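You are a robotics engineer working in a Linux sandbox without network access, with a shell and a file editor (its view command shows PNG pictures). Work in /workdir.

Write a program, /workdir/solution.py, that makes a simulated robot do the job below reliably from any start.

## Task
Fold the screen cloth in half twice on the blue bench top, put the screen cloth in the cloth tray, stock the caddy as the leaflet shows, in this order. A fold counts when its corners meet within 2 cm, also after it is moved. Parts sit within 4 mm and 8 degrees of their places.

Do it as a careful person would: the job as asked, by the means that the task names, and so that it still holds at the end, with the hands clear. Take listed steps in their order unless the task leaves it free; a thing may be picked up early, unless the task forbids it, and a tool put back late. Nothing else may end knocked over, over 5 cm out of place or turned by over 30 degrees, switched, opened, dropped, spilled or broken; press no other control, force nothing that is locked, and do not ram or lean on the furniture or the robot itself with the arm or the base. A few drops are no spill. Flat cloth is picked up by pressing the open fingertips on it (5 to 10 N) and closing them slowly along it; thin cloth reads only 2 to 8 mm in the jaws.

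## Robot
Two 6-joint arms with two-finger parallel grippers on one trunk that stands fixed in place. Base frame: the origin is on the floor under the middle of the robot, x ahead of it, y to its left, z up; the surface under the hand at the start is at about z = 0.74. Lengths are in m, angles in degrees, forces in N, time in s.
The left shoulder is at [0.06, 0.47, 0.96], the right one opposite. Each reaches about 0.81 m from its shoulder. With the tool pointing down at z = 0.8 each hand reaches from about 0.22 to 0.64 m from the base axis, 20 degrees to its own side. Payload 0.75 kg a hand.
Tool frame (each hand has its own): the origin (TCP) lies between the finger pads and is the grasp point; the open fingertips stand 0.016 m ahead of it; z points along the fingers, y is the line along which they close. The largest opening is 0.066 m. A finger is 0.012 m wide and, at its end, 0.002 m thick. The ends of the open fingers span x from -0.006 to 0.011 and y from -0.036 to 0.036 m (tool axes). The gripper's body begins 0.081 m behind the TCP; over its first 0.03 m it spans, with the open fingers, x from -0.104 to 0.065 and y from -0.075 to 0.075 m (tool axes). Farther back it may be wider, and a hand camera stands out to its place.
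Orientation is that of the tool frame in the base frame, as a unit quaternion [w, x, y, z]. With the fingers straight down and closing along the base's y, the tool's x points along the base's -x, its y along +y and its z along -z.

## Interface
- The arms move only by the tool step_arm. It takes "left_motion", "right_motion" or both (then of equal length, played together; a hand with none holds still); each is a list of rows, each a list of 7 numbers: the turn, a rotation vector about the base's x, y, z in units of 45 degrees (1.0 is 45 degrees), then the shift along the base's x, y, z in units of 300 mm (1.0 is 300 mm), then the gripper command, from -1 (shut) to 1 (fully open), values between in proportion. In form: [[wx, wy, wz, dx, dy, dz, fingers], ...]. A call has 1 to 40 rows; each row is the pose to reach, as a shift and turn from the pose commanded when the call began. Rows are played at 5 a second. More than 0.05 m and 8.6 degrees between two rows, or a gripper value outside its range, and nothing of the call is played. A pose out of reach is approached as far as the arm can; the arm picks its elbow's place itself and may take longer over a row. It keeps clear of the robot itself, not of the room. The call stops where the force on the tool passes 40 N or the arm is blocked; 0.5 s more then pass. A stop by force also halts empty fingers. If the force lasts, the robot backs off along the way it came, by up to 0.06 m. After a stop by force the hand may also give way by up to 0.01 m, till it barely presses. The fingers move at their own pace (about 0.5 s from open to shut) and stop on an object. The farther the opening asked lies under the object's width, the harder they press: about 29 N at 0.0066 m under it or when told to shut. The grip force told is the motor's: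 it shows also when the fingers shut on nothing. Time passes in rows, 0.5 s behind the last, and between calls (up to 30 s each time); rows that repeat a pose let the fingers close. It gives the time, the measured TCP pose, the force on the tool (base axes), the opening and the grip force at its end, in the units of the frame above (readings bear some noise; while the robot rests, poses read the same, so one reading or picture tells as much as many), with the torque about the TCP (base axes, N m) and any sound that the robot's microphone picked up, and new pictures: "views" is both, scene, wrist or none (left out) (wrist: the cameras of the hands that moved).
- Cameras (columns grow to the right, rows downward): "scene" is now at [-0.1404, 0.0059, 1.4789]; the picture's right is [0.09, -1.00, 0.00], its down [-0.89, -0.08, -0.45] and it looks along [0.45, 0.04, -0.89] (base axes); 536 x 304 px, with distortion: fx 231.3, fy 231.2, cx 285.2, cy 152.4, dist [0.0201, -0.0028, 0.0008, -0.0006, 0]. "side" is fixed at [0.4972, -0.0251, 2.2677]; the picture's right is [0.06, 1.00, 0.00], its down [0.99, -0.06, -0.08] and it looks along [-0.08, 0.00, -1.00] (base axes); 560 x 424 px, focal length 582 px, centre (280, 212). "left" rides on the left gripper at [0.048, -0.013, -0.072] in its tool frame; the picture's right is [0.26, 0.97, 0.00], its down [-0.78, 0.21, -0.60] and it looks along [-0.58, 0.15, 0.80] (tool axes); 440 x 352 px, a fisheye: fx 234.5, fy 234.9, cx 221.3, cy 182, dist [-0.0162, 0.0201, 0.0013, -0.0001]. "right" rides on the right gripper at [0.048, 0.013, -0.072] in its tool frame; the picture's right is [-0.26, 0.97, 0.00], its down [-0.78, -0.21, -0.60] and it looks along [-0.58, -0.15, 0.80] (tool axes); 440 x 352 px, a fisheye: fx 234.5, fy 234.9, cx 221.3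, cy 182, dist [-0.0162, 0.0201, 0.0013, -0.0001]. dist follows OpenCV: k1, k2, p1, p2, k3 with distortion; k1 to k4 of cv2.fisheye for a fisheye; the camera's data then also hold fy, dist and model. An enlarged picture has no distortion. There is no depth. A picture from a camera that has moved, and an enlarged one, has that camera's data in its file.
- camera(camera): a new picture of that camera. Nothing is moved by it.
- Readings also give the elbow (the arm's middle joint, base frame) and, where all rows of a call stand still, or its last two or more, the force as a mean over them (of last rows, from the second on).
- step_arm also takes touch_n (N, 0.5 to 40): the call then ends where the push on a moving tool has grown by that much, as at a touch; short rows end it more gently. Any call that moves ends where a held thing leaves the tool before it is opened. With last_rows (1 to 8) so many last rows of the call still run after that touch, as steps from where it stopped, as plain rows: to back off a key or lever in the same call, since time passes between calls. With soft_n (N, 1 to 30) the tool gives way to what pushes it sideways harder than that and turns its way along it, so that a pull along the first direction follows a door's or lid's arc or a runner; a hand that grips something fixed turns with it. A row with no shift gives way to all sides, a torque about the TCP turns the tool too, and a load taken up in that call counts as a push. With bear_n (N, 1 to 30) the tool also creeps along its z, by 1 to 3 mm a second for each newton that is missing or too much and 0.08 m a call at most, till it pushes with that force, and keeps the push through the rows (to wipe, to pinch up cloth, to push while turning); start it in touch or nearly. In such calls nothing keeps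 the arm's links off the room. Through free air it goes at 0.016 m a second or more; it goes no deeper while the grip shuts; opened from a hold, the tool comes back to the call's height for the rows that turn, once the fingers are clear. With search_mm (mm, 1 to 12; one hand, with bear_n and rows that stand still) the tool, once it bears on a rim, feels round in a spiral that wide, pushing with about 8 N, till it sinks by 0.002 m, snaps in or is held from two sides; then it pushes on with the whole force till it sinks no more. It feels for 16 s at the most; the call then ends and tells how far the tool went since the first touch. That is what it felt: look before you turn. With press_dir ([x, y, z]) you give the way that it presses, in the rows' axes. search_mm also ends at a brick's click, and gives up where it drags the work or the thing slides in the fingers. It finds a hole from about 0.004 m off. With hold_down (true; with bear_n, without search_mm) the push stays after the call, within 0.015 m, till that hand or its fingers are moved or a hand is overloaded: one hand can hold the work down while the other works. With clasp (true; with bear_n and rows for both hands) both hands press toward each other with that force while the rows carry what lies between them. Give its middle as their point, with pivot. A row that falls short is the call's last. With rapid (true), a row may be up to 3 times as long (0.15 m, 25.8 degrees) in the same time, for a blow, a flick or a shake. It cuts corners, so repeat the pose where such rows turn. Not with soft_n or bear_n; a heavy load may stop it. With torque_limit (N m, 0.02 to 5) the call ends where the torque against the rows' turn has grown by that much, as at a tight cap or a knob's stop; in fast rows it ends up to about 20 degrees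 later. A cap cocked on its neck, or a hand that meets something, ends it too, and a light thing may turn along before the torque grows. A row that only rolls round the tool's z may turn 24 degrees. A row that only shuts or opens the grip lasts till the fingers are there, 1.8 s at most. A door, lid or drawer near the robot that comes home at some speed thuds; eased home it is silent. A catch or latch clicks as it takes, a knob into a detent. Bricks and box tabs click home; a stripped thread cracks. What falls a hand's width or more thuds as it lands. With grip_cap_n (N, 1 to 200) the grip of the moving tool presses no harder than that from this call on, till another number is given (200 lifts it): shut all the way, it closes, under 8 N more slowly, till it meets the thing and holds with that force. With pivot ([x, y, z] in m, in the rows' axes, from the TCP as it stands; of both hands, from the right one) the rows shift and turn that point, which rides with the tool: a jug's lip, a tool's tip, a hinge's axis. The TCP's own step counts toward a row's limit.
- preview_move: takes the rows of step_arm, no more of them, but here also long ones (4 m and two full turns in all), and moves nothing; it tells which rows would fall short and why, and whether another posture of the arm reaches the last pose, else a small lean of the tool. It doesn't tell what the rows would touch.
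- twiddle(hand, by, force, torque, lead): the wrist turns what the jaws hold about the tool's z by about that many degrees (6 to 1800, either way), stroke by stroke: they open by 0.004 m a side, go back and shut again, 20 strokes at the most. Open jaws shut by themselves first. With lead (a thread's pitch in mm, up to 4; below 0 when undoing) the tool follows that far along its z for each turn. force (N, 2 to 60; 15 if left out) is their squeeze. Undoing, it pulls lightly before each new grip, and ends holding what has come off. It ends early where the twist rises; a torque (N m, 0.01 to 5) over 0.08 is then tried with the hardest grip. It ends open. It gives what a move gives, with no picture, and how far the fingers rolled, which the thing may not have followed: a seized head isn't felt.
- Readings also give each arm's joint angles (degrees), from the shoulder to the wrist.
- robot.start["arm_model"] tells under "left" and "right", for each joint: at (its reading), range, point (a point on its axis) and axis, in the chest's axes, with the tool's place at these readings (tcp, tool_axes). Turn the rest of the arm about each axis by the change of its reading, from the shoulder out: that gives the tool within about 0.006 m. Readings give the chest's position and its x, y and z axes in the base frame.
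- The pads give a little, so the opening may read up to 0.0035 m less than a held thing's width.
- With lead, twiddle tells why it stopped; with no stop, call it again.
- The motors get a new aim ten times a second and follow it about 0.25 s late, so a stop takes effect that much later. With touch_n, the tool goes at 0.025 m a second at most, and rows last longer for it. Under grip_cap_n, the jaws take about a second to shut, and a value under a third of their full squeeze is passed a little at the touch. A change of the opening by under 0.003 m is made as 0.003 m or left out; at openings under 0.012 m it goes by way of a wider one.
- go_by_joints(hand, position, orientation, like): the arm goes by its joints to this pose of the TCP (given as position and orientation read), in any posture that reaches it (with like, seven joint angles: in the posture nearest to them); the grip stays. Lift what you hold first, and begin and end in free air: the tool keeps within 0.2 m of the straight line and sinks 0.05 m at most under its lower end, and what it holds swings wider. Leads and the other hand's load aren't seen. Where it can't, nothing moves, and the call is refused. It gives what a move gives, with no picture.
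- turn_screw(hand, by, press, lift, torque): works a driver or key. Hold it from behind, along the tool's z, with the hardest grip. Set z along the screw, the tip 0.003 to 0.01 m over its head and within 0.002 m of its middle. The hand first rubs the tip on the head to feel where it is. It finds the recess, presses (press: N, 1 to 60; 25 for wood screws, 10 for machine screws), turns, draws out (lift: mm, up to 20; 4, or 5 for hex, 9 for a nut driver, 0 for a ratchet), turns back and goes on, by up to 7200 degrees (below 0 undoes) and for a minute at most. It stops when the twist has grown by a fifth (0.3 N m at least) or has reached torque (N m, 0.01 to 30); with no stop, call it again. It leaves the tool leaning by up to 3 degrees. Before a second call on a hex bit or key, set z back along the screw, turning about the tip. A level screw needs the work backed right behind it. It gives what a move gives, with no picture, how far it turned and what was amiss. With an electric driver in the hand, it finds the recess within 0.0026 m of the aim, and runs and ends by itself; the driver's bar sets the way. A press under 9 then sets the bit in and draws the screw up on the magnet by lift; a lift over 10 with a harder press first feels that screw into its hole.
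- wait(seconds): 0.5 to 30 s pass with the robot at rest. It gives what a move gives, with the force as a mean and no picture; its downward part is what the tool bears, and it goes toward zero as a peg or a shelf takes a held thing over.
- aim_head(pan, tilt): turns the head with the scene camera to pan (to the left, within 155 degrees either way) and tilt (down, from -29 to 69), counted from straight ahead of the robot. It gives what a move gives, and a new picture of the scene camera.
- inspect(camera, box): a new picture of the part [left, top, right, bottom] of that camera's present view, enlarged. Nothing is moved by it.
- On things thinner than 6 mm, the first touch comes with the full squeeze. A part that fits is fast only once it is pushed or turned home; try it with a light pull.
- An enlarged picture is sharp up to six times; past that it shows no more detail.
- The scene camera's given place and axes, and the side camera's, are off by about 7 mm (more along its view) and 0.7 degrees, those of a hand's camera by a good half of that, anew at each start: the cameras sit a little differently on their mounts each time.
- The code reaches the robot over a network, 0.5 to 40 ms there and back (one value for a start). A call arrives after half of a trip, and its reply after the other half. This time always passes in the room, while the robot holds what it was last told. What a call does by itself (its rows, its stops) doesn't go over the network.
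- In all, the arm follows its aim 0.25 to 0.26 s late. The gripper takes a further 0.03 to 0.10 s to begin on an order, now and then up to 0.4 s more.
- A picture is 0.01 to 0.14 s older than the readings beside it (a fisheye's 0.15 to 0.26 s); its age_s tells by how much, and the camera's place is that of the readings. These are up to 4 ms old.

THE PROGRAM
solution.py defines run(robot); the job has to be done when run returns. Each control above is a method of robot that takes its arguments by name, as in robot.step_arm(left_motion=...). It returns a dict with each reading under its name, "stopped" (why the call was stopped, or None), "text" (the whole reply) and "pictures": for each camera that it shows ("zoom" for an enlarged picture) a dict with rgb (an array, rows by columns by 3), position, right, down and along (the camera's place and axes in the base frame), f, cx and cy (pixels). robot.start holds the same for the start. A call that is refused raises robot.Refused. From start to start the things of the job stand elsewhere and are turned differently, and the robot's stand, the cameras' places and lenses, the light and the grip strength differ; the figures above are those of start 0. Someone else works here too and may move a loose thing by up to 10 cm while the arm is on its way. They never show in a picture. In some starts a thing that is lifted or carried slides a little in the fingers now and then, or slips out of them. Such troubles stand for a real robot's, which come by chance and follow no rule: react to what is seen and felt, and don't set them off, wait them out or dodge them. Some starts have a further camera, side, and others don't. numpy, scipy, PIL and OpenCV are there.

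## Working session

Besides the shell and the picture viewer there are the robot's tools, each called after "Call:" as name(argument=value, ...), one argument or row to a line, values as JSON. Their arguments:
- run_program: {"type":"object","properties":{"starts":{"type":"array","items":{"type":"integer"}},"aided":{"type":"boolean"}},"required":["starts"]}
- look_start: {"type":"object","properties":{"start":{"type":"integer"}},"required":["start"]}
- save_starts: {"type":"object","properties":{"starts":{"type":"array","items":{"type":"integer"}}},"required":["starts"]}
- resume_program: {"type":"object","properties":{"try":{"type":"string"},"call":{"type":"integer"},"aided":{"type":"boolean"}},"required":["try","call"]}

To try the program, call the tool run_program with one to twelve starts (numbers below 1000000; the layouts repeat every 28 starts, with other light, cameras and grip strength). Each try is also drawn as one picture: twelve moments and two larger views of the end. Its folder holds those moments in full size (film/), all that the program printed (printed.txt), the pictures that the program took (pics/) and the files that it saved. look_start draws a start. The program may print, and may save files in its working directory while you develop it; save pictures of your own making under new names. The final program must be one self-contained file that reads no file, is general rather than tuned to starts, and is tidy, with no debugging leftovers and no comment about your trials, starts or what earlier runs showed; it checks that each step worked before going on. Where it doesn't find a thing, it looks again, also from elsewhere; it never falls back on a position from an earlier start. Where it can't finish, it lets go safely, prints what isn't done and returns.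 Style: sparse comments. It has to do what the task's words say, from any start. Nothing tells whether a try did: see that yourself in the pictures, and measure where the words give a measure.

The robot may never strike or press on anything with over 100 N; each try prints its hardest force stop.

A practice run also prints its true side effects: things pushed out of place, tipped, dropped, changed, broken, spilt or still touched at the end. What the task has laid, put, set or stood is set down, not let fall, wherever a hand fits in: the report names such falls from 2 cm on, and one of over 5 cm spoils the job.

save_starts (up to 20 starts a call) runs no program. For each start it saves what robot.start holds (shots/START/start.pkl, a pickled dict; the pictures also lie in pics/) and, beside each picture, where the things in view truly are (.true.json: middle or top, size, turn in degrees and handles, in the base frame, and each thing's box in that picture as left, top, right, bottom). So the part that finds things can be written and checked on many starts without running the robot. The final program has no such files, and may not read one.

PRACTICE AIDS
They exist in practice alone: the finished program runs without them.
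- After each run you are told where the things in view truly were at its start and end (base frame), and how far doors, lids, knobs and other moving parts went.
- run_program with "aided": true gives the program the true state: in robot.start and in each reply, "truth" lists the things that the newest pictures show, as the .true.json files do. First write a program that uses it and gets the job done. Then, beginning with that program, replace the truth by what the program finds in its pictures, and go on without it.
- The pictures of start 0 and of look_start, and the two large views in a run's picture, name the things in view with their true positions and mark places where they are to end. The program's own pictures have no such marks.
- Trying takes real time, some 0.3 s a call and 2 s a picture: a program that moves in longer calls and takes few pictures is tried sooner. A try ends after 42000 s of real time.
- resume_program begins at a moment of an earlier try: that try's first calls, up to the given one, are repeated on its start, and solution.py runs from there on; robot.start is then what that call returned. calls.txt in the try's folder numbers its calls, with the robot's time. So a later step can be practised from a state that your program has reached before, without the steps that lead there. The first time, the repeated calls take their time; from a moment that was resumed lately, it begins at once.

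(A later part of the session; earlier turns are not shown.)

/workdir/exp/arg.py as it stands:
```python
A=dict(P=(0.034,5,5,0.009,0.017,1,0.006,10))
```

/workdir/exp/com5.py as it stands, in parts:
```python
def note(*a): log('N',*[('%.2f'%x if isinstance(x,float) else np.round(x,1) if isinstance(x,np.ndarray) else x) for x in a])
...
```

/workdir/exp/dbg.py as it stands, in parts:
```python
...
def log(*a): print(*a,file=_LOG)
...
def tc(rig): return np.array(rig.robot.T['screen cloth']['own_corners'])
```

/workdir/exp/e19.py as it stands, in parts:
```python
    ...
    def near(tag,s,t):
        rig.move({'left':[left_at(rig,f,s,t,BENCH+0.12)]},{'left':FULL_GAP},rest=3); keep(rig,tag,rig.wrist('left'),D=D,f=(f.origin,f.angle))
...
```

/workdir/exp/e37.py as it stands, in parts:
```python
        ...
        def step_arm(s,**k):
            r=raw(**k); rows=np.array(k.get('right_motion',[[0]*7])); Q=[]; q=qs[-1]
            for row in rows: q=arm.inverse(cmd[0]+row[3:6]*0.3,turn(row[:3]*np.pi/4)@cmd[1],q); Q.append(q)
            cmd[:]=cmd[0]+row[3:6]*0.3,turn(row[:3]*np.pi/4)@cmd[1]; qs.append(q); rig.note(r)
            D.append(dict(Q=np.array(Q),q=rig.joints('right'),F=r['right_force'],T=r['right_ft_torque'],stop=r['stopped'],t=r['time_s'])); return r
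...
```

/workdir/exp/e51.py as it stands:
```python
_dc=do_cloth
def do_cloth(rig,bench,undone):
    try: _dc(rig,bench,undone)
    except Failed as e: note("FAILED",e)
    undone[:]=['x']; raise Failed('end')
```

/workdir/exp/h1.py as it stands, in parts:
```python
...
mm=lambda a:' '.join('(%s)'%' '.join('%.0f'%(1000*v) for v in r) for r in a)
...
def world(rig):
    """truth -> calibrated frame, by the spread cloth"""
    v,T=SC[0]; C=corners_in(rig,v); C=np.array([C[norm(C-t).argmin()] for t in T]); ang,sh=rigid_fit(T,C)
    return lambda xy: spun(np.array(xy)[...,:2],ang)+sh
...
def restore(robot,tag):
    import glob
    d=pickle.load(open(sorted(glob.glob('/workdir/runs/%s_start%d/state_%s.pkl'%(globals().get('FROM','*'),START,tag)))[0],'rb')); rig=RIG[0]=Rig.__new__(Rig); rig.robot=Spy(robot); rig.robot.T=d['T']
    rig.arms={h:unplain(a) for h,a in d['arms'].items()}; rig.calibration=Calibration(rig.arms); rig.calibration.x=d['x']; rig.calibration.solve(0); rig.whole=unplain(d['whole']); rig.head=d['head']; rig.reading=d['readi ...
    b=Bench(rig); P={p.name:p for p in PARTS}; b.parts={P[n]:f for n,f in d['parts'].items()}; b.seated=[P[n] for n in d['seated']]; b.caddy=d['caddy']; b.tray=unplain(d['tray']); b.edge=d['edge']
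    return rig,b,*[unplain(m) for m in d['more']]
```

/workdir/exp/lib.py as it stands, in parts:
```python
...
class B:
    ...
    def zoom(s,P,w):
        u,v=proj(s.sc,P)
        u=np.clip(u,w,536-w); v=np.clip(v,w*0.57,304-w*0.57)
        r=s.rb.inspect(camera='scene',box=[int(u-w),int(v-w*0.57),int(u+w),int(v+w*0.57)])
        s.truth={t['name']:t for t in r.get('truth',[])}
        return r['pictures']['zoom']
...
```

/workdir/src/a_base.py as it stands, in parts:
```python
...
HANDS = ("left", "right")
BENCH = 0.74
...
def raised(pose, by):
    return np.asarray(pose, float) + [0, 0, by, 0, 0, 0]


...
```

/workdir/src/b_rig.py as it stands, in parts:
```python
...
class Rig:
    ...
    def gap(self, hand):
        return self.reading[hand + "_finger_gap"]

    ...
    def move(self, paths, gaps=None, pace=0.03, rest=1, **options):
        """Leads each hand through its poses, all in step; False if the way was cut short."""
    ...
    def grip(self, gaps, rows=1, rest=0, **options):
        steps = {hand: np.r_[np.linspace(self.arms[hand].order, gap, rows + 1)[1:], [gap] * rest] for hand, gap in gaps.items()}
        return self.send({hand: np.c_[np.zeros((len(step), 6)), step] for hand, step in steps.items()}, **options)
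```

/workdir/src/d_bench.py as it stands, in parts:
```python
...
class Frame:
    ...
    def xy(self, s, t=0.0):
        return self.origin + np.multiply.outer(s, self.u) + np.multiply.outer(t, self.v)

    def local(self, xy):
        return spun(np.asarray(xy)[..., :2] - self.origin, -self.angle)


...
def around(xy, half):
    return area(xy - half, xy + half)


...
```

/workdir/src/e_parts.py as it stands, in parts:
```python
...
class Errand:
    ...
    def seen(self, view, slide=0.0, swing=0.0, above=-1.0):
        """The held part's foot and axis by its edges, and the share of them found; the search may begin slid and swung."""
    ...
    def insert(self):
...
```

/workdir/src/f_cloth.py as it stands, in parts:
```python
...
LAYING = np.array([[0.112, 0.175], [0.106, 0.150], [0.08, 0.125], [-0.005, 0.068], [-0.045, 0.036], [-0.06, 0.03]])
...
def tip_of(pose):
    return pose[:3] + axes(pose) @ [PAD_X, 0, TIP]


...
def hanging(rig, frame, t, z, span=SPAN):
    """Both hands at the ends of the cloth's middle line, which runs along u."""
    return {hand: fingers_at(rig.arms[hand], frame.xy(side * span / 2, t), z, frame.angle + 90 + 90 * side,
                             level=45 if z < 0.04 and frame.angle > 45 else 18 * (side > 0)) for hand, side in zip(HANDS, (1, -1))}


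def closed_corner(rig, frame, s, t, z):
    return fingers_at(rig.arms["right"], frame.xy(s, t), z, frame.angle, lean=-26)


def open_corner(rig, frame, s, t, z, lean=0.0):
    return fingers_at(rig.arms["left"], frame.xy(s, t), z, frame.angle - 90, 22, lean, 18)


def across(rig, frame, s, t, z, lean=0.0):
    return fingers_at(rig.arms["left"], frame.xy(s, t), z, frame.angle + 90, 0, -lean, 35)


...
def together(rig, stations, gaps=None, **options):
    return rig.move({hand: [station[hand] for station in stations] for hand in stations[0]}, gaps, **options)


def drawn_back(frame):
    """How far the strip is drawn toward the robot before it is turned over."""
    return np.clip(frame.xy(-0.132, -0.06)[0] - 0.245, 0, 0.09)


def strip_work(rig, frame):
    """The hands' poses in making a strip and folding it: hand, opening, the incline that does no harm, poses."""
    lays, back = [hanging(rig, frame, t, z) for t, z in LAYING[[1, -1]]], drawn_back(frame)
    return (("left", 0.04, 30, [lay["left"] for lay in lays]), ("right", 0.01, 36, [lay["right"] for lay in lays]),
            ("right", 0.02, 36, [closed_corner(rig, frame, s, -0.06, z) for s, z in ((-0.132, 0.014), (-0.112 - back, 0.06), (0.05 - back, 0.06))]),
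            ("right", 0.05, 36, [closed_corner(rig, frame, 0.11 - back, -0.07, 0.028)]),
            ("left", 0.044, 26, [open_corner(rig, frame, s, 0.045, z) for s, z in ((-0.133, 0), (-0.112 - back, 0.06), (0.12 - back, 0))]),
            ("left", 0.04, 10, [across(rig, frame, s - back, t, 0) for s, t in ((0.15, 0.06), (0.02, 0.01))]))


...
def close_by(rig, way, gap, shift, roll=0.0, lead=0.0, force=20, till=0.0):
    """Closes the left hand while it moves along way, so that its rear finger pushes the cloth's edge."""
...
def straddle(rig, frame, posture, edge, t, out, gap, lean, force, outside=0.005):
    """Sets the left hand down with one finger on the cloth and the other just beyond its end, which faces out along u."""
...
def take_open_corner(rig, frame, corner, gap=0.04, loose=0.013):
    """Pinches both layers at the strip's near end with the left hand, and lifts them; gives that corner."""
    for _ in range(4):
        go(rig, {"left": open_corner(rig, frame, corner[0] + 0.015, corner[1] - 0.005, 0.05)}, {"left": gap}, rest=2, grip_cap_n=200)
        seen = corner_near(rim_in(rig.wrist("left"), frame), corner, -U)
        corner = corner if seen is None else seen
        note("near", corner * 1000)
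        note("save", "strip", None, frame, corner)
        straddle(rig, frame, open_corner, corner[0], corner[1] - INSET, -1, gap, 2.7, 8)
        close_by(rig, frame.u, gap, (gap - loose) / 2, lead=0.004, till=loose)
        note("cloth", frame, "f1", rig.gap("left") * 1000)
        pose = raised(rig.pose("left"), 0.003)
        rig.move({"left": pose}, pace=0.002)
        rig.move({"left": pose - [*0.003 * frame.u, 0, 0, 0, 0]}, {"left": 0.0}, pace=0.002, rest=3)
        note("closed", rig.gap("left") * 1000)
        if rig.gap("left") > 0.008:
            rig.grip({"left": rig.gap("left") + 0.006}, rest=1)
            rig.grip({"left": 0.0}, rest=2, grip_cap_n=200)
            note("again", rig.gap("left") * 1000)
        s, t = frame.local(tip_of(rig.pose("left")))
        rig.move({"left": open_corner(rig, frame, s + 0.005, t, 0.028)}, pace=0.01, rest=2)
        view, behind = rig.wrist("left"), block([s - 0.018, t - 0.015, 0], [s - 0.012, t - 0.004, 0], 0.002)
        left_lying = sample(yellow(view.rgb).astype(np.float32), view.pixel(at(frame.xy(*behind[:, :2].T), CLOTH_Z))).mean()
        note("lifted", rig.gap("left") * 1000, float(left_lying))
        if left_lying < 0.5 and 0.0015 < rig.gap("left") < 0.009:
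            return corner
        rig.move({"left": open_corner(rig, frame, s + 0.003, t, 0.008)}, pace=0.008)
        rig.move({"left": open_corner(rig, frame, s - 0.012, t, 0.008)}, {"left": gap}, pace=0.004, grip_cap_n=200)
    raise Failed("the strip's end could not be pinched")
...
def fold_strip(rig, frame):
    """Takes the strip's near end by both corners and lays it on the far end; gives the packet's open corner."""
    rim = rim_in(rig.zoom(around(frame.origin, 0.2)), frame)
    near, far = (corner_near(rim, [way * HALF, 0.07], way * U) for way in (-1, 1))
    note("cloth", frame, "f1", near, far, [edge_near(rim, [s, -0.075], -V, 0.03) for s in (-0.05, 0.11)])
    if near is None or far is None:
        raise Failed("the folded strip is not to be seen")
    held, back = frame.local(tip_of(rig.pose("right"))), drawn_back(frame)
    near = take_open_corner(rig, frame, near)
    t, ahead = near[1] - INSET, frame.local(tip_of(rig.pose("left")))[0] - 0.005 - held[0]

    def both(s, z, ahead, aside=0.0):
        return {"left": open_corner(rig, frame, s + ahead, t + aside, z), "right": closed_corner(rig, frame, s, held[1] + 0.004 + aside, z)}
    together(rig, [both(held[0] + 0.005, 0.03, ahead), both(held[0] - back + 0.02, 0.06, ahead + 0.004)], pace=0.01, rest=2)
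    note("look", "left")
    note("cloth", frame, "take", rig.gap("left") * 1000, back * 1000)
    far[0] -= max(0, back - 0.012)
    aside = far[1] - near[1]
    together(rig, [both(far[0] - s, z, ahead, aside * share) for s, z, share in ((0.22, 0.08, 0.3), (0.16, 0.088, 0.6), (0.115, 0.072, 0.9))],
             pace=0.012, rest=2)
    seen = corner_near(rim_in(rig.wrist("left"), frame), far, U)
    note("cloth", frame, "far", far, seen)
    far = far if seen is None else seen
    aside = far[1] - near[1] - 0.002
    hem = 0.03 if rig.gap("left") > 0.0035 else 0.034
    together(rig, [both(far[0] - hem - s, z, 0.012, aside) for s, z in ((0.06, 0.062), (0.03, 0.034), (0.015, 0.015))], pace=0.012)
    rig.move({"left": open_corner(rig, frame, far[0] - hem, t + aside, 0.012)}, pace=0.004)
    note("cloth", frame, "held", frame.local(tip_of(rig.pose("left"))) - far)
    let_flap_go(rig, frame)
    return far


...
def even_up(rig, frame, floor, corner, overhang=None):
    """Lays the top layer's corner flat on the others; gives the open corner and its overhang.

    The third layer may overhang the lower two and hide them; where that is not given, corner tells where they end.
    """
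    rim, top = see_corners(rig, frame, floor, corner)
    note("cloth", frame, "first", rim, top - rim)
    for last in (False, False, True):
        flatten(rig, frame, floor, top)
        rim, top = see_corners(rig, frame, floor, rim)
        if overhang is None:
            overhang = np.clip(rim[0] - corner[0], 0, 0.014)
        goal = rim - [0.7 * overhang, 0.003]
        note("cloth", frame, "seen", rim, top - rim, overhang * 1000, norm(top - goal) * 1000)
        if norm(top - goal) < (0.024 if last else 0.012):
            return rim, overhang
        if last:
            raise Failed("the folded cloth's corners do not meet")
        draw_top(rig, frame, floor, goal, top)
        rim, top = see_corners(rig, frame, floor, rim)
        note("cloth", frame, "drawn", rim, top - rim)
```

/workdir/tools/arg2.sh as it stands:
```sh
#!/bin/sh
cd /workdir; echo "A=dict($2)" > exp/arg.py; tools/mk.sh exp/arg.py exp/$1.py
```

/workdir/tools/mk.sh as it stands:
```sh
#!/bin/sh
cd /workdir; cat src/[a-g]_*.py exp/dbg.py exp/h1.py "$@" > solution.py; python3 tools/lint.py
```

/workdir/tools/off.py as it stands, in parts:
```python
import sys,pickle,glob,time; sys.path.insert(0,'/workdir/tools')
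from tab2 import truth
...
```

```bash
cd /workdir; for d in runs/220_* runs/219_*; do echo $d $(grep 'SAVE strip' $d/log.txt); done; cat > exp/e71.py <<'EOF'
FROM='220'
def run(robot):
    rig,bench,frame,corner=restore(robot,'strip'); gap=A.get('gap',0.04); inset=A.get('inset',0.014); loose=A.get('loose',0.013)
    def tell(tag):
        rig.zoom(around(frame.xy(0.0),0.2)); Q=tc(rig)[[3,0,1,2]]; L=np.c_[frame.local(world(rig)(Q)),Q[:,2]-0.741]; p=rig.pose('left'); g=rig.gap('left')
        s=frame.local(tip_of(p)); log(tag,mm([L[1]-L[0],L[2]-L[3],L[0,:2],L[3]]),'rear %.1f gap %.1f z %.1f'%((s[0]-g/2)*1000,g*1000,(tip_of(p)[2]-BENCH)*1000))
    held = frame.local(tip_of(rig.pose("right")))
    straddle(rig, frame, open_corner, corner[0], corner[1] - inset, -1, gap, 2.7, 8)
    close_by(rig, frame.u, gap, (gap - loose) / 2, lead=0.004, till=loose); tell('loose')
    pose = raised(rig.pose("left"), 0.003)
    rig.move({"left": pose}, pace=0.002)
    rig.move({"left": pose + [*A.get('shift',-0.003) * frame.u, 0, 0, 0, 0]}, {"left": 0.0}, pace=0.002, rest=3); tell('closed')
    s,t=frame.local(tip_of(rig.pose('left'))); ahead=s-held[0]
    rig.move({'left':open_corner(rig,frame,s+0.005,t,0.028)},pace=0.01,rest=2); tell('lifted')
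    def both(s, z, ahead, aside=0.0):
        return {"left": open_corner(rig, frame, s + ahead, t + aside, z), "right": closed_corner(rig, frame, s, held[1] + 0.004 + aside, z)}
    together(rig, [both(held[0] + 0.01, 0.03, ahead), both(held[0] + 0.04, 0.06, ahead + 0.004)], pace=0.01, rest=2); tell('arc')
EOF
tools/arg2.sh e71 ""
```

```text
runs/220_start337 SAVE strip 64
runs/220_start358 SAVE strip 74
runs/220_start452 SAVE strip 80
runs/220_start459 SAVE strip 67 SAVE strip 85
runs/220_start460 SAVE strip 62
runs/220_start461 SAVE strip 63
runs/220_start462 SAVE strip 77
runs/220_start463 SAVE strip 62
runs/220_start464 SAVE strip 78
runs/220_start465 SAVE strip 64
runs/219_start337 SAVE strip 60
runs/219_start358 SAVE strip 74
runs/219_start423 SAVE strip 63
runs/219_start452 SAVE strip 78
runs/219_start455 SAVE strip 60
runs/219_start456 SAVE strip 78
```

Call:
resume_program(
  try="220_start463",
  call=62,
  aided=true,
)

```text
start 463: the program ran to its end; ended at 121 s after 14 calls; force stops 0; side effects: cs cloth is still touched; picture: runs/221_start463/film.png
truly, at the start (base frame, m): screen cloth middle [0.467, 0.057, 0.741], its own corners [[0.309, 0.198, 0.741], [0.325, -0.099, 0.741], [0.623, -0.078, 0.742], [0.606, 0.21, 0.741]], 100% lying open; blue bench top top [0.585, 0.025, 0.74], turned -90.0 degrees; cloth tray inside top [0.435, 0.36, 0.744], turned -90.0 degrees; cleaning caddy middle [0.585, -0.282, 0.754], turned -89.0 degrees; solvent bottle middle [0.546, -0.467, 0.793], turned 120.0 degrees; screen spray middle [0.347, -0.14, 0.794], turned -118.0 degrees; finger cot tube middle [0.433, -0.196, 0.775], turned -109.0 degrees; air blower middle [0.339, -0.456, 0.794], turned -77.0 degrees; swab tube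 middle [0.383, -0.323, 0.783], turned 75.0 degrees; lens brush middle [0.282, -0.281, 0.78], turned -89.0 degrees; inspection torch middle [0.331, -0.317, 0.782], turned 164.0 degrees; sticker tub middle [0.282, -0.205, 0.769], turned 43.0 degrees
truly, at the end (base frame, m): screen cloth middle [0.41, 0.094, 0.755], its own corners [[0.545, 0.161, 0.743], [0.328, 0.166, 0.806], [0.327, 0.161, 0.797], [0.55, 0.153, 0.741]], 41% lying open; blue bench top top [0.585, 0.025, 0.74], turned -90.0 degrees; cloth tray inside top [0.435, 0.36, 0.744], turned -90.0 degrees; cleaning caddy middle [0.585, -0.282, 0.754], turned -89.0 degrees; solvent bottle middle [0.546, -0.467, 0.793], turned 120.0 degrees; screen spray middle [0.347, -0.14, 0.794], turned -118.0 degrees; finger cot tube middle [0.433, -0.196, 0.775], turned -109.0 degrees; air blower middle [0.339, -0.456, 0.794], turned -77.0 degrees; swab tube middle [0.383, -0.323, 0.783], turned 75.0 degrees; lens brush middle [0.282, -0.281, 0.78], turned -89.0 degrees; inspection torch middle [0.331, -0.317, 0.782], turned 164.0 degrees; sticker tub middle [0.282, -0.205, 0.769], turned 43.0 degrees; cloth tray middle [0.435, 0.36, 0.752], turned -90.0 degrees
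```

```bash
cd /workdir && cat runs/221_*/log.txt
```

```text
N land #5 [-3.8  4.5] None 3.0 3.0
loose (2 6 1) (-1 2 13) (145 62) (-124 63 0) rear -126.0 gap 12.6 z 3.6
closed (2 5 1) (-0 5 9) (145 63) (-124 62 0) rear -125.2 gap 4.8 z 6.6
lifted (1 5 1) (-0 4 10) (144 64) (-121 62 22) rear -122.2 gap 4.8 z 29.3
arc (-5 8 2) (1 5 9) (142 66) (-81 63 56) rear -81.4 gap 4.8 z 62.4
```

```bash
cd /workdir && cat > tools/seq.py <<'EOF'
"""c0-c3 and c3 through fold 2"""
import sys,glob,re
for r in sys.argv[1:]:
  for d in sorted(glob.glob(f'/workdir/runs/{r}_*')):
    out=d[-3:]; o2=''
    for l in open(d+'/log.txt'):
        P=re.findall(r'\(([^)]*)\)',l); w=l.split()
        if w[0]=='C' and w[1] in('f1','take','far','held','f2'):
            out+=' %s(%s)'%(w[1][:2],' '.join(P[0].split()[:2])); o2+=' (%s)'%' '.join((P[2] if w[1] in('f1','take','far') else P[3]).split()[:2])
    print(out,'| c3',o2)
EOF
python3 tools/seq.py 208 220
```

```text
438 f1(3 6) f1(3 7) ta(2 7) fa(2 7) he(2 7) f2(2 7) | c3  (148 58) (145 60) (123 68) (123 68) (123 68) (123 68)
439 f1(4 7) f1(4 7) ta(1 9) fa(0 8) he(0 8) f2(0 8) | c3  (148 61) (147 62) (114 72) (114 72) (114 72) (114 72)
440 f1(4 3) f1(4 4) ta(2 4) fa(2 4) he(3 4) f2(2 4) | c3  (145 64) (145 64) (129 68) (128 68) (128 68) (128 68)
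441 f1(1 12) f1(1 11) ta(-1 11) fa(-1 11) he(-1 11) f2(-1 11) | c3  (148 54) (147 55) (96 76) (96 76) (96 76) (96 76)
442 f1(8 4) f1(7 5) f1(0 11) ta(-1 11) fa(-1 11) he(-2 11) f2(-2 11) | c3  (148 64) (147 65) (147 65) (128 72) (127 73) (127 73) (128 73)
443 f1(3 8) f1(2 8) ta(1 8) fa(0 8) he(1 8) f2(0 8) | c3  (147 62) (146 64) (109 77) (108 77) (108 77) (108 77)
444 f1(4 3) f1(3 5) ta(1 5) fa(-2 6) he(-2 6) f2(-1 6) | c3  (146 65) (144 66) (129 71) (119 77) (120 76) (120 76)
446 f1(4 6) f1(2 7) ta(2 7) fa(2 7) he(1 7) f2(1 6) | c3  (147 61) (146 62) (74 78) (74 78) (75 78) (75 78)
337 f1(4 10) f1(3 10) ta(1 11) fa(0 12) he(1 11) f2(1 10) | c3  (149 54) (149 55) (130 65) (130 65) (130 65) (130 64)
358 f1(3 12) f1(1 13) ta(1 13) fa(1 14) he(1 14) f2(1 14) | c3  (149 53) (147 56) (132 61) (132 61) (132 61) (132 59)
452 f1(3 8) f1(2 8) ta(1 8) fa(1 8) he(1 8) f2(1 8) | c3  (150 55) (149 58) (106 76) (106 76) (106 76) (106 76)
459 f1(2 8) f1(-0 9) f1(-2 12) ta(-7 17) fa(-8 17) he(-7 17) f2(-7 18) | c3  (149 61) (149 61) (148 62) (107 79) (107 79) (107 79) (107 79)
460 f1(5 7) f1(3 9) ta(-5 13) fa(-6 11) he(-4 9) f2(-4 11) | c3  (145 66) (143 67) (109 86) (109 87) (108 86) (113 85)
461 f1(3 10) f1(2 11) ta(1 12) fa(1 12) he(1 12) f2(1 12) | c3  (149 54) (148 55) (130 61) (130 61) (130 61) (130 61)
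462 f1(5 6) f1(5 6) ta(1 9) fa(-0 8) he(1 8) f2(-0 8) | c3  (147 62) (145 63) (99 75) (99 75) (99 75) (99 75)
463 f1(3 4) f1(2 5) ta(-14 25) fa(-16 25) he(-14 25) f2(-13 25) | c3  (146 62) (145 63) (126 73) (124 74) (124 74) (124 74)
464 f1(6 7) f1(6 7) ta(1 10) fa(0 9) he(1 9) f2(0 9) | c3  (148 59) (148 59) (120 69) (120 69) (120 69) (121 69)
465 f1(4 6) f1(3 7) ta(-3 12) fa(-3 12) he(-3 10) f2(-3 11) | c3  (149 62) (148 63) (125 70) (124 70) (125 70) (126 69)
```

```bash
cd /workdir && cat > exp/e71.py <<'EOF'
FROM='220'
def run(robot):
    rig,bench,frame,corner=restore(robot,'strip'); gap=A.get('gap',0.04); inset=A.get('inset',0.014); loose=A.get('loose',0.013)
    def tell(tag):
        rig.zoom(around(frame.xy(0.0),0.2)); Q=tc(rig)[[3,0,1,2]]; L=np.c_[frame.local(world(rig)(Q)),Q[:,2]-0.741]; g=rig.gap('left')
        log(tag,mm([L[1]-L[0],L[2]-L[3],L[0,:2],L[3]]),'gap %.1f'%(g*1000),mm([[*frame.local(tip_of(rig.pose(h))),tip_of(rig.pose(h))[2]-BENCH] for h in HANDS]))
    held = frame.local(tip_of(rig.pose("right")))
    straddle(rig, frame, open_corner, corner[0], corner[1] - inset, -1, gap, 2.7, 8)
    close_by(rig, frame.u, gap, (gap - loose) / 2, lead=0.004, till=loose); tell('loose')
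    pose = raised(rig.pose("left"), 0.003)
    rig.move({"left": pose}, pace=0.002)
    rig.move({"left": pose + [*A.get('shift',-0.003) * frame.u, 0, 0, 0, 0]}, {"left": 0.0}, pace=0.002, rest=3); tell('closed')
    s,t=frame.local(tip_of(rig.pose('left'))); ahead=s-held[0]
    rig.move({'left':open_corner(rig,frame,s+0.008,t,0.028)},pace=0.01,rest=2); tell('lifted')
    def both(s, z, ahead, aside=0.0):
        return {"left": open_corner(rig, frame, s + ahead, t + aside, z), "right": closed_corner(rig, frame, s, held[1] + 0.004 + aside, z)}
    for ds,z in A.get('arc',((.012,.03),(.028,.045),(.05,.06),(.085,.078),(.122,.088),(.167,.072))):
        together(rig, [both(held[0] + ds, z, ahead)], pace=0.01, rest=2); tell('arc')
EOF
tools/arg2.sh e71 ""
```

```text
(no output)
```

Call:
resume_program(
  try="220_start463",
  call=62,
  aided=true,
)

```text
start 463: the program ran to its end; ended at 132 s after 26 calls; force stops 0; side effects: cs cloth is still touched; picture: runs/222_start463/film.png
truly, at the start (base frame, m): screen cloth middle [0.467, 0.057, 0.741], its own corners [[0.309, 0.198, 0.741], [0.325, -0.099, 0.741], [0.623, -0.078, 0.742], [0.606, 0.21, 0.741]], 100% lying open; blue bench top top [0.585, 0.025, 0.74], turned -90.0 degrees; cloth tray inside top [0.435, 0.36, 0.744], turned -90.0 degrees; cleaning caddy middle [0.585, -0.282, 0.754], turned -89.0 degrees; solvent bottle middle [0.546, -0.467, 0.793], turned 120.0 degrees; screen spray middle [0.347, -0.14, 0.794], turned -118.0 degrees; finger cot tube middle [0.433, -0.196, 0.775], turned -109.0 degrees; air blower middle [0.339, -0.456, 0.794], turned -77.0 degrees; swab tube middle [0.383, -0.323, 0.783], turned 75.0 degrees; lens brush middle [0.282, -0.281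, 0.78], turned -89.0 degrees; inspection torch middle [0.331, -0.317, 0.782], turned 164.0 degrees; sticker tub middle [0.282, -0.205, 0.769], turned 43.0 degrees
truly, at the end (base frame, m): screen cloth middle [0.456, 0.094, 0.762], its own corners [[0.538, 0.179, 0.741], [0.45, 0.154, 0.818], [0.451, 0.152, 0.809], [0.552, 0.151, 0.741]], 29% lying open; blue bench top top [0.585, 0.025, 0.74], turned -90.0 degrees; cloth tray inside top [0.435, 0.36, 0.744], turned -90.0 degrees; cleaning caddy middle [0.585, -0.282, 0.754], turned -89.0 degrees; solvent bottle middle [0.546, -0.467, 0.793], turned 120.0 degrees; screen spray middle [0.347, -0.14, 0.794], turned -118.0 degrees; finger cot tube middle [0.433, -0.196, 0.775], turned -109.0 degrees; air blower middle [0.339, -0.456, 0.794], turned -77.0 degrees; swab tube middle [0.383, -0.323, 0.783], turned 75.0 degrees; lens brush middle [0.282, -0.281, 0.78], turned -89.0 degrees; inspection torch middle [0.331, -0.317, 0.782], turned 164.0 degrees; sticker tub middle [0.282, -0.205, 0.769], turned 43.0 degrees; cloth tray middle [0.435, 0.36, 0.752], turned -90.0 degrees; pack of surface wipes middle [0.855, 0.225, 0.766], turned -93.0 degrees; leaflet middle [0.766, -0.265, 0.873], turned -90.0 degrees
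```

Call:
resume_program(
  try="220_start459",
  call=85,
  aided=true,
)

```text
start 459: the program ran to its end; ended at 158 s after 24 calls; force stops 0; side effects: cs cloth is still touched; picture: runs/223_start459/film.png
truly, at the start (base frame, m): screen cloth middle [0.395, 0.195, 0.741], its own corners [[0.235, 0.333, 0.741], [0.256, 0.036, 0.741], [0.554, 0.062, 0.742], [0.531, 0.35, 0.741]], 100% lying open; blue bench top top [0.535, 0.175, 0.74], turned -90.0 degrees; cloth tray inside top [0.385, 0.51, 0.744], turned -90.0 degrees; cleaning caddy middle [0.422, -0.049, 0.754], turned -177.0 degrees; solvent bottle middle [0.464, -0.297, 0.793], turned -41.0 degrees; screen spray middle [0.249, -0.109, 0.794], turned -102.0 degrees; finger cot tube middle [0.285, -0.393, 0.775], turned -169.0 degrees; air blower middle [0.25, -0.183, 0.794], turned -151.0 degrees; swab tube middle [0.261, -0.28, 0.783], turned -174.0 degrees; lens brush middle [0.224, -0.006, 0.78], turned 94.0 degrees; inspection torch middle [0.389, -0.315, 0.782], turned -103.0 degrees; sticker tub middle [0.361, -0.199, 0.769], turned 160.0 degrees; cloth tray middle [0.385, 0.51, 0.752], turned -90.0 degrees
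truly, at the end (base frame, m): screen cloth middle [0.467, 0.148, 0.761], its own corners [[0.534, 0.241, 0.741], [0.445, 0.203, 0.818], [0.445, 0.209, 0.821], [0.544, 0.226, 0.742]], 27% lying open; blue bench top top [0.535, 0.175, 0.74], turned -90.0 degrees; cloth tray inside top [0.385, 0.51, 0.744], turned -90.0 degrees; cleaning caddy middle [0.422, -0.049, 0.754], turned -177.0 degrees; solvent bottle middle [0.464, -0.297, 0.793], turned -41.0 degrees; screen spray middle [0.249, -0.109, 0.794], turned -102.0 degrees; finger cot tube middle [0.285, -0.393, 0.775], turned -169.0 degrees; air blower middle [0.25, -0.183, 0.794], turned -151.0 degrees; swab tube middle [0.261, -0.28, 0.783], turned -174.0 degrees; lens brush middle [0.224, -0.006, 0.78], turned 94.0 degrees; inspection torch middle [0.389, -0.315, 0.782], turned -103.0 degrees; sticker tub middle [0.361, -0.199, 0.769], turned 160.0 degrees; leaflet middle [0.702, -0.071, 0.873], turned -94.0 degrees; cloth tray middle [0.385, 0.51, 0.752], turned -90.0 degrees; pack of surface wipes middle [0.805, 0.375, 0.766], turned -93.0 degrees
```

```bash
cd /workdir && cat runs/22[23]_*/log.txt
```

```text
N land #7 [-3.7  2.7] None 2.9 2.9
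loose (3 5 1) (-3 2 10) (145 62) (-123 63 0) gap 12.9 (-120 51 3) (-125 -62 8)
closed (-13 25 0) (-0 2 9) (145 63) (-124 60 2) gap 3.6 (-123 50 7) (-125 -62 8)
lifted (-13 27 0) (-0 2 9) (144 64) (-120 59 23) gap 3.6 (-119 49 28) (-126 -62 8)
arc (-13 27 0) (-0 2 10) (144 64) (-113 60 25) gap 3.6 (-112 51 31) (-112 -59 30)
arc (-14 27 0) (-0 2 10) (144 64) (-96 61 41) gap 3.6 (-95 51 47) (-97 -57 45)
arc (-14 27 0) (-0 2 10) (144 64) (-74 60 56) gap 3.6 (-73 50 62) (-74 -58 61)
arc (-15 27 0) (-0 2 10) (144 64) (-39 61 72) gap 3.6 (-38 51 78) (-39 -57 78)
arc (-15 27 0) (-0 2 9) (144 64) (-2 61 83) gap 3.6 (-1 50 89) (-3 -57 88)
arc (-15 27 0) (-1 2 9) (144 64) (43 60 68) gap 3.6 (43 50 73) (43 -58 71)
N land #5 [-5.8  4.1] None 4.6 3.3
loose (-3 12 -1) (-2 -3 0) (148 62) (-125 67 7) gap 12.9 (-120 51 5) (-120 -59 13)
closed (-2 12 -1) (-1 -4 -3) (144 65) (-125 66 11) gap 5.3 (-124 51 8) (-120 -59 13)
lifted (-7 17 -1) (-1 -6 -3) (144 65) (-114 67 34) gap 3.2 (-115 52 30) (-121 -59 13)
arc (-7 17 -1) (-1 -5 -3) (144 65) (-111 67 36) gap 3.2 (-112 52 32) (-108 -54 31)
arc (-7 17 -1) (-1 -5 -3) (144 65) (-96 67 51) gap 3.2 (-96 52 46) (-92 -55 46)
arc (-7 17 -1) (-1 -6 -3) (144 65) (-74 68 66) gap 3.2 (-74 52 62) (-71 -55 60)
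arc (-7 17 -1) (-1 -5 -2) (144 65) (-38 67 84) gap 3.2 (-38 52 80) (-36 -54 79)
arc (-7 17 -1) (-1 -5 -3) (144 65) (-2 66 95) gap 3.2 (-1 51 90) (2 -55 89)
arc (-7 17 -1) (-1 -6 -3) (144 65) (43 67 80) gap 3.2 (42 51 75) (47 -56 74)
```

```bash
cd /workdir; ls runs/222_start463; sed -n '60,80p' runs/222_start463/calls.txt | cut -c1-250; cat exp/p2.py
```

```text
calls.txt
film
film.png
k_007l.pkl
k_009z.pkl
k_012z.pkl
k_014z.pkl
k_016z.pkl
k_018z.pkl
k_020z.pkl
k_022z.pkl
k_024z.pkl
k_026z.pkl
log.txt
pics
printed.txt
s_007l.png
s_009z.png
s_012z.png
s_014z.png
s_016z.png
s_018z.png
s_020z.png
s_022z.png
s_024z.png
s_026z.png
solution.py
60 105.6 s step_arm
61 105.6 s camera
62 106.3 s step_arm
63 108.3 s step_arm
64 109.1 s step_arm
65 109.8 s step_arm
66 110.5 s step_arm
67 111.2 s step_arm
68 112.1 s step_arm
69 112.2 s camera
70 115.1 s step_arm
71 115.1 s inspect
72 116.9 s step_arm
73 118.4 s step_arm
74 118.4 s inspect
75 120.0 s step_arm
76 120.0 s inspect
77 121.6 s step_arm
78 121.6 s inspect
79 123.1 s step_arm
80 123.1 s inspect
import cv2, numpy as np
def row(dx=0,dy=0,dz=0,g=50,w=(0,0,0)): return [*(np.array(w)/45),dx/300,dy/300,dz/300,float(np.clip(2*g/66-1,-1,1))]
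def run(robot):
    ims=[]
    def look(tag):
        r=robot.inspect(camera='right',box=[110,100,300,252]); im=cv2.resize(r['pictures']['zoom']['rgb'][...,::-1],(380,304)); cv2.putText(im,tag,(5,20),0,0.7,(0,0,255),2); ims.append(im)
    def do(tag,rows,**k):
        r=robot.step_arm(right_motion=[[float(v) for v in x] for x in rows],**k); print(tag,r['right_position'],r['left_position'],r['right_finger_gap'],r['stopped']); look(tag)
    look('0')
    PLAN(do,robot,look)
    while len(ims)%4: ims.append(ims[0]*0)
    cv2.imwrite('q.png',np.vstack([np.hstack(ims[i:i+4]) for i in range(0,len(ims),4)]))
```

```bash
cd /workdir && cat > exp/p3.py <<'EOF'
import cv2, numpy as np
def row(dx=0,dy=0,dz=0,g=50,w=(0,0,0)): return [*(np.array(w)/45),dx/300,dy/300,dz/300,float(np.clip(2*g/66-1,-1,1))]
def run(robot):
    ims=[]; f=open('log.txt','w')
    def look(tag):
        r=robot.inspect(camera='left',box=[170,120,290,216]); im=cv2.resize(r['pictures']['zoom']['rgb'][...,::-1],(380,304)); cv2.putText(im,tag,(5,20),0,0.7,(0,0,255),2); ims.append(im)
        Q=np.array([t for t in r['truth'] if t['name']=='screen cloth'][0]['own_corners'])*1000
        print('   c0-c3',(Q[0]-Q[3]).round(),'c1-c2',(Q[1]-Q[2]).round(),'c2',Q[2].round(),'c3',Q[3].round(),file=f)
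    def do(tag,rows,**k):
        r=robot.step_arm(left_motion=[[float(v) for v in x] for x in rows],**k); print(tag,r['left_position'],r['left_finger_gap'],r['left_grip_force'],r['stopped'],end='',file=f); look(tag)
    look('0')
    PLAN(do,robot,look)
    while len(ims)%3: ims.append(ims[0]*0)
    cv2.imwrite('q.png',np.vstack([np.hstack(ims[i:i+3]) for i in range(0,len(ims),3)]))
EOF
cat exp/p3.py > solution.py; cat >> solution.py <<'EOF'
def PLAN(do,robot,look):
    do('9.5',[row(-1,g=9.5)]*3)
    do('6.3',[row(-1,g=6.3)]*3)
    do('3.1',[row(-1,g=3.1)]*3)
    do('0',[row(g=0)]*3)
    do('w',[row(g=0)]*5)
EOF
```

```text
(no output)
```

Call:
resume_program(
  try="222_start463",
  call=72,
  aided=true,
)

```text
start 463: the program ran to its end; ended at 124 s after 11 calls; force stops 0; side effects: cs cloth is still touched; picture: runs/224_start463/film.png
truly, at the start (base frame, m): screen cloth middle [0.467, 0.057, 0.741], its own corners [[0.309, 0.198, 0.741], [0.325, -0.099, 0.741], [0.623, -0.078, 0.742], [0.606, 0.21, 0.741]], 100% lying open; blue bench top top [0.585, 0.025, 0.74], turned -90.0 degrees; cloth tray inside top [0.435, 0.36, 0.744], turned -90.0 degrees; cleaning caddy middle [0.585, -0.282, 0.754], turned -89.0 degrees; solvent bottle middle [0.546, -0.467, 0.793], turned 120.0 degrees; screen spray middle [0.347, -0.14, 0.794], turned -118.0 degrees; finger cot tube middle [0.433, -0.196, 0.775], turned -109.0 degrees; air blower middle [0.339, -0.456, 0.794], turned -77.0 degrees; swab tube middle [0.383, -0.323, 0.783], turned 75.0 degrees; lens brush middle [0.282, -0.281, 0.78], turned -89.0 degrees; inspection torch middle [0.331, -0.317, 0.782], turned 164.0 degrees; sticker tub middle [0.282, -0.205, 0.769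], turned 43.0 degrees
truly, at the end (base frame, m): screen cloth middle [0.4, 0.098, 0.743], its own corners [[0.54, 0.178, 0.741], [0.284, 0.164, 0.752], [0.284, 0.162, 0.742], [0.553, 0.149, 0.741]], 49% lying open; blue bench top top [0.585, 0.025, 0.74], turned -90.0 degrees; cloth tray inside top [0.435, 0.36, 0.744], turned -90.0 degrees; cleaning caddy middle [0.585, -0.282, 0.754], turned -89.0 degrees; solvent bottle middle [0.546, -0.467, 0.793], turned 120.0 degrees; screen spray middle [0.347, -0.14, 0.794], turned -118.0 degrees; finger cot tube middle [0.433, -0.196, 0.775], turned -109.0 degrees; air blower middle [0.339, -0.456, 0.794], turned -77.0 degrees; swab tube middle [0.383, -0.323, 0.783], turned 75.0 degrees; lens brush middle [0.282, -0.281, 0.78], turned -89.0 degrees; inspection torch middle [0.331, -0.317, 0.782], turned 164.0 degrees; sticker tub middle [0.282, -0.205, 0.769], turned 43.0 degrees; cloth tray middle [0.435, 0.36, 0.752], turned -90.0 degrees
```

```bash
cd /workdir && cat runs/224_*/log.txt
```

```text
   c0-c3 [3. 5. 1.] c1-c2 [ 0.  4. 13.] c2 [283. 163. 741.] c3 [553. 149. 741.]
9.5 [0.2821, 0.1544, 0.7616] 0.0099 0.1 None   c0-c3 [0. 7. 1.] c1-c2 [ 0.  3. 11.] c2 [283. 163. 741.] c3 [553. 149. 741.]
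6.3 [0.2814, 0.1551, 0.7613] 0.0066 5.9 None   c0-c3 [-2. 10.  2.] c1-c2 [ 0.  4. 10.] c2 [284. 163. 741.] c3 [553. 149. 741.]
3.1 [0.2801, 0.1539, 0.7619] 0.0054 10.3 None   c0-c3 [-6. 18.  0.] c1-c2 [ 0.  1. 11.] c2 [283. 163. 741.] c3 [553. 149. 741.]
0 [0.2798, 0.1533, 0.7624] 0.0036 22.9 None   c0-c3 [-13.  29.   0.] c1-c2 [-1.  2. 10.] c2 [285. 162. 742.] c3 [553. 149. 741.]
w [0.2797, 0.1533, 0.7625] 0.0036 22.9 None   c0-c3 [-13.  29.   0.] c1-c2 [ 0.  2. 10.] c2 [284. 162. 742.] c3 [553. 149. 741.]
```

View /workdir/runs/224_start463/q.png

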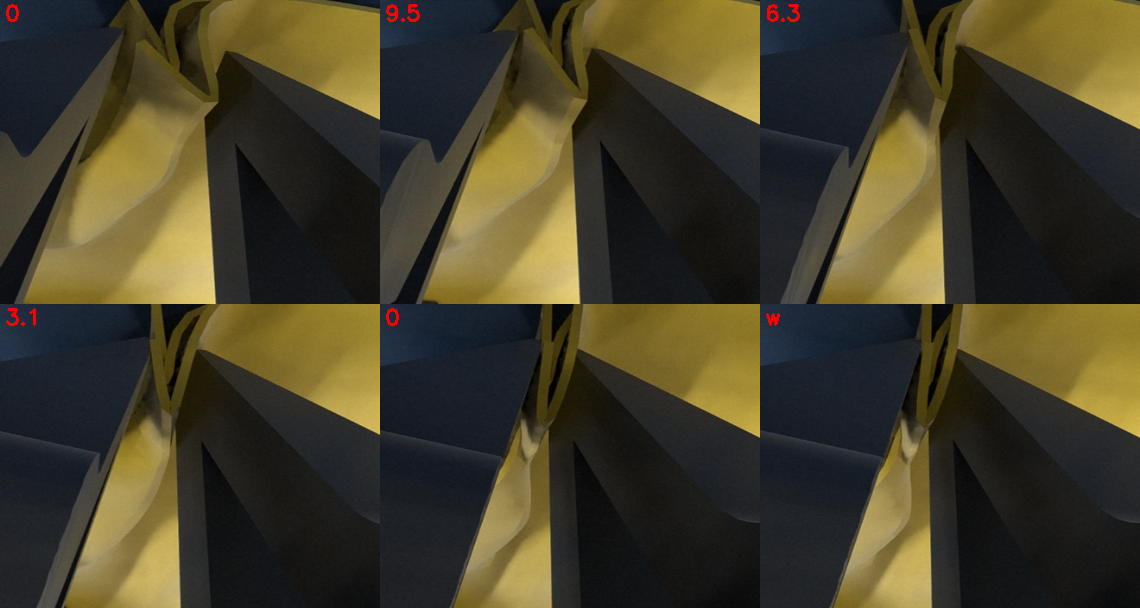

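```bash
cd /workdir && sed -i 's/box=\[170,120,290,216\]/box=[150,90,310,218]/' exp/p3.py; cat exp/p3.py > solution.py; cat >> solution.py <<'EOF'
def PLAN(do,robot,look):
    do('cap4',[row(-1,g=0),row(-2,g=0)]+[row(-2,g=0)]*5,grip_cap_n=4)
    do('lift',[row(12*k,0,22*k,g=0) for k in (.3,.6,.9,1,1)])
    do('arc',[row(40*k,0,32*k,g=0) for k in (.2,.4,.6,.8,1,1)],right_motion=[[float(v) for v in row(52*k,4*k,52*k,g=0)] for k in (.2,.4,.6,.8,1,1)])
    do('sq',[row(g=0)]*4,grip_cap_n=20)
    do('arc',[row(70*k,0,28*k,g=0) for k in (.2,.4,.6,.8,1,1)],right_motion=[[float(v) for v in row(70*k,0,28*k,g=0)] for k in (.2,.4,.6,.8,1,1)])
EOF
```

```text
(no output)
```

Call:
resume_program(
  try="222_start463",
  call=72,
  aided=true,
)

```text
start 463: the program ran to its end; ended at 126 s after 11 calls; force stops 0; side effects: cs cloth is still touched; picture: runs/225_start463/film.png
truly, at the start (base frame, m): screen cloth middle [0.467, 0.057, 0.741], its own corners [[0.309, 0.198, 0.741], [0.325, -0.099, 0.741], [0.623, -0.078, 0.742], [0.606, 0.21, 0.741]], 100% lying open; blue bench top top [0.585, 0.025, 0.74], turned -90.0 degrees; cloth tray inside top [0.435, 0.36, 0.744], turned -90.0 degrees; cleaning caddy middle [0.585, -0.282, 0.754], turned -89.0 degrees; solvent bottle middle [0.546, -0.467, 0.793], turned 120.0 degrees; screen spray middle [0.347, -0.14, 0.794], turned -118.0 degrees; finger cot tube middle [0.433, -0.196, 0.775], turned -109.0 degrees; air blower middle [0.339, -0.456, 0.794], turned -77.0 degrees; swab tube middle [0.383, -0.323, 0.783], turned 75.0 degrees; lens brush middle [0.282, -0.281, 0.78], turned -89.0 degrees; inspection torch middle [0.331, -0.317, 0.782], turned 164.0 degrees; sticker tub middle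 [0.282, -0.205, 0.769], turned 43.0 degrees
truly, at the end (base frame, m): screen cloth middle [0.434, 0.097, 0.766], its own corners [[0.54, 0.169, 0.742], [0.403, 0.165, 0.839], [0.403, 0.161, 0.829], [0.544, 0.158, 0.741]], 30% lying open; blue bench top top [0.585, 0.025, 0.74], turned -90.0 degrees; cloth tray inside top [0.435, 0.36, 0.744], turned -90.0 degrees; cleaning caddy middle [0.585, -0.282, 0.754], turned -89.0 degrees; solvent bottle middle [0.546, -0.467, 0.793], turned 120.0 degrees; screen spray middle [0.347, -0.14, 0.794], turned -118.0 degrees; finger cot tube middle [0.433, -0.196, 0.775], turned -109.0 degrees; air blower middle [0.339, -0.456, 0.794], turned -77.0 degrees; swab tube middle [0.383, -0.323, 0.783], turned 75.0 degrees; lens brush middle [0.282, -0.281, 0.78], turned -89.0 degrees; inspection torch middle [0.331, -0.317, 0.782], turned 164.0 degrees; sticker tub middle [0.282, -0.205, 0.769], turned 43.0 degrees; cloth tray middle [0.435, 0.36, 0.752], turned -90.0 degrees
```

```bash
cd /workdir && cat runs/225_*/log.txt
```

```text
   c0-c3 [3. 5. 1.] c1-c2 [ 0.  4. 13.] c2 [283. 163. 741.] c3 [553. 149. 741.]
cap4 [0.2814, 0.1551, 0.761] 0.0069 3.2 None   c0-c3 [-1.  9.  1.] c1-c2 [ 0.  3. 10.] c2 [283. 164. 741.] c3 [553. 149. 741.]
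lift [0.2884, 0.1556, 0.7796] 0.0045 4.8 None   c0-c3 [-4. 11.  1.] c1-c2 [ 0.  4. 11.] c2 [291. 164. 759.] c3 [544. 158. 741.]
arc [0.3278, 0.1564, 0.8087] 0.0045 5.4 None   c0-c3 [-4. 11.  1.] c1-c2 [ 0.  3. 10.] c2 [330. 166. 789.] c3 [544. 158. 741.]
sq [0.3287, 0.1559, 0.8103] 0.0039 23.2 None   c0-c3 [-4. 11.  1.] c1-c2 [ 0.  3. 10.] c2 [331. 165. 790.] c3 [544. 158. 741.]
arc [0.4002, 0.153, 0.8483] 0.0039 22.8 None   c0-c3 [-4. 11.  1.] c1-c2 [ 0.  4. 10.] c2 [403. 161. 829.] c3 [544. 158. 741.]
```

```bash
cd /workdir && cp src/f_cloth.py old/f_cloth_220.py && cat > /tmp/ed.py <<'EOF'
def sub(path,*pairs):
    s=open(path).read()
    for a,b in zip(pairs[::2],pairs[1::2]):
        assert s.count(a)==1,(s.count(a),a)
        s=s.replace(a,b)
    open(path,'w').write(s)
EOF
cp /tmp/ed.py tools/ed.py; cat > /tmp/e1.py <<'EOF'
import sys; sys.path.insert(0,'/workdir/tools')
from ed import sub
sub('/workdir/src/f_cloth.py',
'''def drawn_back(frame):
    """How far the strip is drawn toward the robot before it is turned over."""
    return np.clip(frame.xy(-0.132, -0.06)[0] - 0.245, 0, 0.09)


''','',
'''    lays, back = [hanging(rig, frame, t, z) for t, z in LAYING[[1, -1]]], drawn_back(frame)
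''','''    lays = [hanging(rig, frame, t, z) for t, z in LAYING[[1, -1]]]
''',
'((-0.132, 0.014), (-0.112 - back, 0.06), (0.05 - back, 0.06))','((-0.132, 0.014), (-0.08, 0.06), (0.05, 0.06))',
'0.11 - back, -0.07','0.11, -0.07',
'((-0.133, 0), (-0.112 - back, 0.06), (0.12 - back, 0))','((-0.133, 0), (-0.08, 0.06), (0.12, 0))',
'across(rig, frame, s - back, t, 0)','across(rig, frame, s, t, 0)',
'''        rig.move({"left": pose - [*0.003 * frame.u, 0, 0, 0, 0]}, {"left": 0.0}, pace=0.002, rest=3)
        note("closed", rig.gap("left") * 1000)
''','''        rig.move({"left": pose - [*0.002 * frame.u, 0, 0, 0, 0]}, {"left": 0.0}, pace=0.002, rest=6, grip_cap_n=4)
        note("closed", rig.gap("left") * 1000)
        if rig.gap("left") > 0.008:
            rig.grip({"left": 0.0}, rest=3, grip_cap_n=20)
            note("firm", rig.gap("left") * 1000)
''',
'open_corner(rig, frame, s + 0.005, t, 0.028)','open_corner(rig, frame, s + 0.012, t, 0.028)',
'''    held, back = frame.local(tip_of(rig.pose("right"))), drawn_back(frame)
''','''    held = frame.local(tip_of(rig.pose("right")))
''',
'[0] - 0.005 - held[0]','[0] - 0.012 - held[0]',
'''[both(held[0] + 0.005, 0.03, ahead), both(held[0] - back + 0.02, 0.06, ahead + 0.004)], pace=0.01, rest=2)''',
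'''[both(held[0] + 0.014, 0.03, ahead), both(held[0] + 0.05, 0.06, ahead)], pace=0.01)''',
''', rig.gap("left") * 1000, back * 1000)
    far[0] -= max(0, back - 0.012)
''',''', rig.gap("left") * 1000, 0.0)
''',
'''((0.22, 0.08, 0.3), (0.16, 0.088, 0.6), (0.115, 0.072, 0.9))],
             pace=0.012, rest=2)''','''((0.19, 0.078, 0.3), (0.153, 0.088, 0.6), (0.115, 0.072, 0.9))],
             pace=0.012, rest=2, grip_cap_n=20)''',
'''    far = far if seen is None else seen
    aside = far[1] - near[1] - 0.002
    hem = 0.03 if rig.gap("left") > 0.0035 else 0.034
''','''    if seen is not None:
        far = seen - [0, max(0, seen[1] - far[1] - 0.003) / 2]
    aside = far[1] - near[1] - 0.004
    hem = 0.033 if rig.gap("left") > 0.0035 else 0.036
''',
'goal = rim - [0.7 * overhang, 0.003]','goal = rim - [0.7 * overhang, 0.005]',
'''    """Pinches both layers at the strip's near end with the left hand, and lifts them; gives that corner."""''',
'''    """Pinches both layers at the strip's near end with the left hand, and lifts them; gives that corner.

    The grip is light at first, since a firm one on the bench draws the top layer askew.
    """''')
EOF
python3 /tmp/e1.py && tools/mk.sh exp/e51.py; grep -h "C far" runs/220_*/log.txt runs/208_*/log.txt | cut -d')' -f5-
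```

```text
 [140.2  65.7] [132.3  77.2]
 [138.9  65.7] [134.3  74.3]
 [115.4  65.3] [110.1  83.1]
 [113.2  69.5] [106.1  92.9]
 [131.5  74.5] [108.9  94. ]
 [138.9  65.7] [132.4  71.5]
 [111.8  68. ] [103.5  81.7]
 [135.8  67.3] [113.2  96.3]
 [132.9  67.1] [124.1  76.9]
 [132.3  70.1] [124.6  80. ]
 [132.9  65.3] [127.6  74.3]
 [121.6  69.5] [118.4  78.7]
 [136.3  68.6] [134.   71.8]
 [106.1  67.2] [99.1 85.9]
 [141.7  71.3] [128.6  82.6]
 [119.1  70.9] [112.8  83.7]
 [136.6  71. ] [121.9  80.5]
 [86.2 68.5] [79.4 82.5]
```

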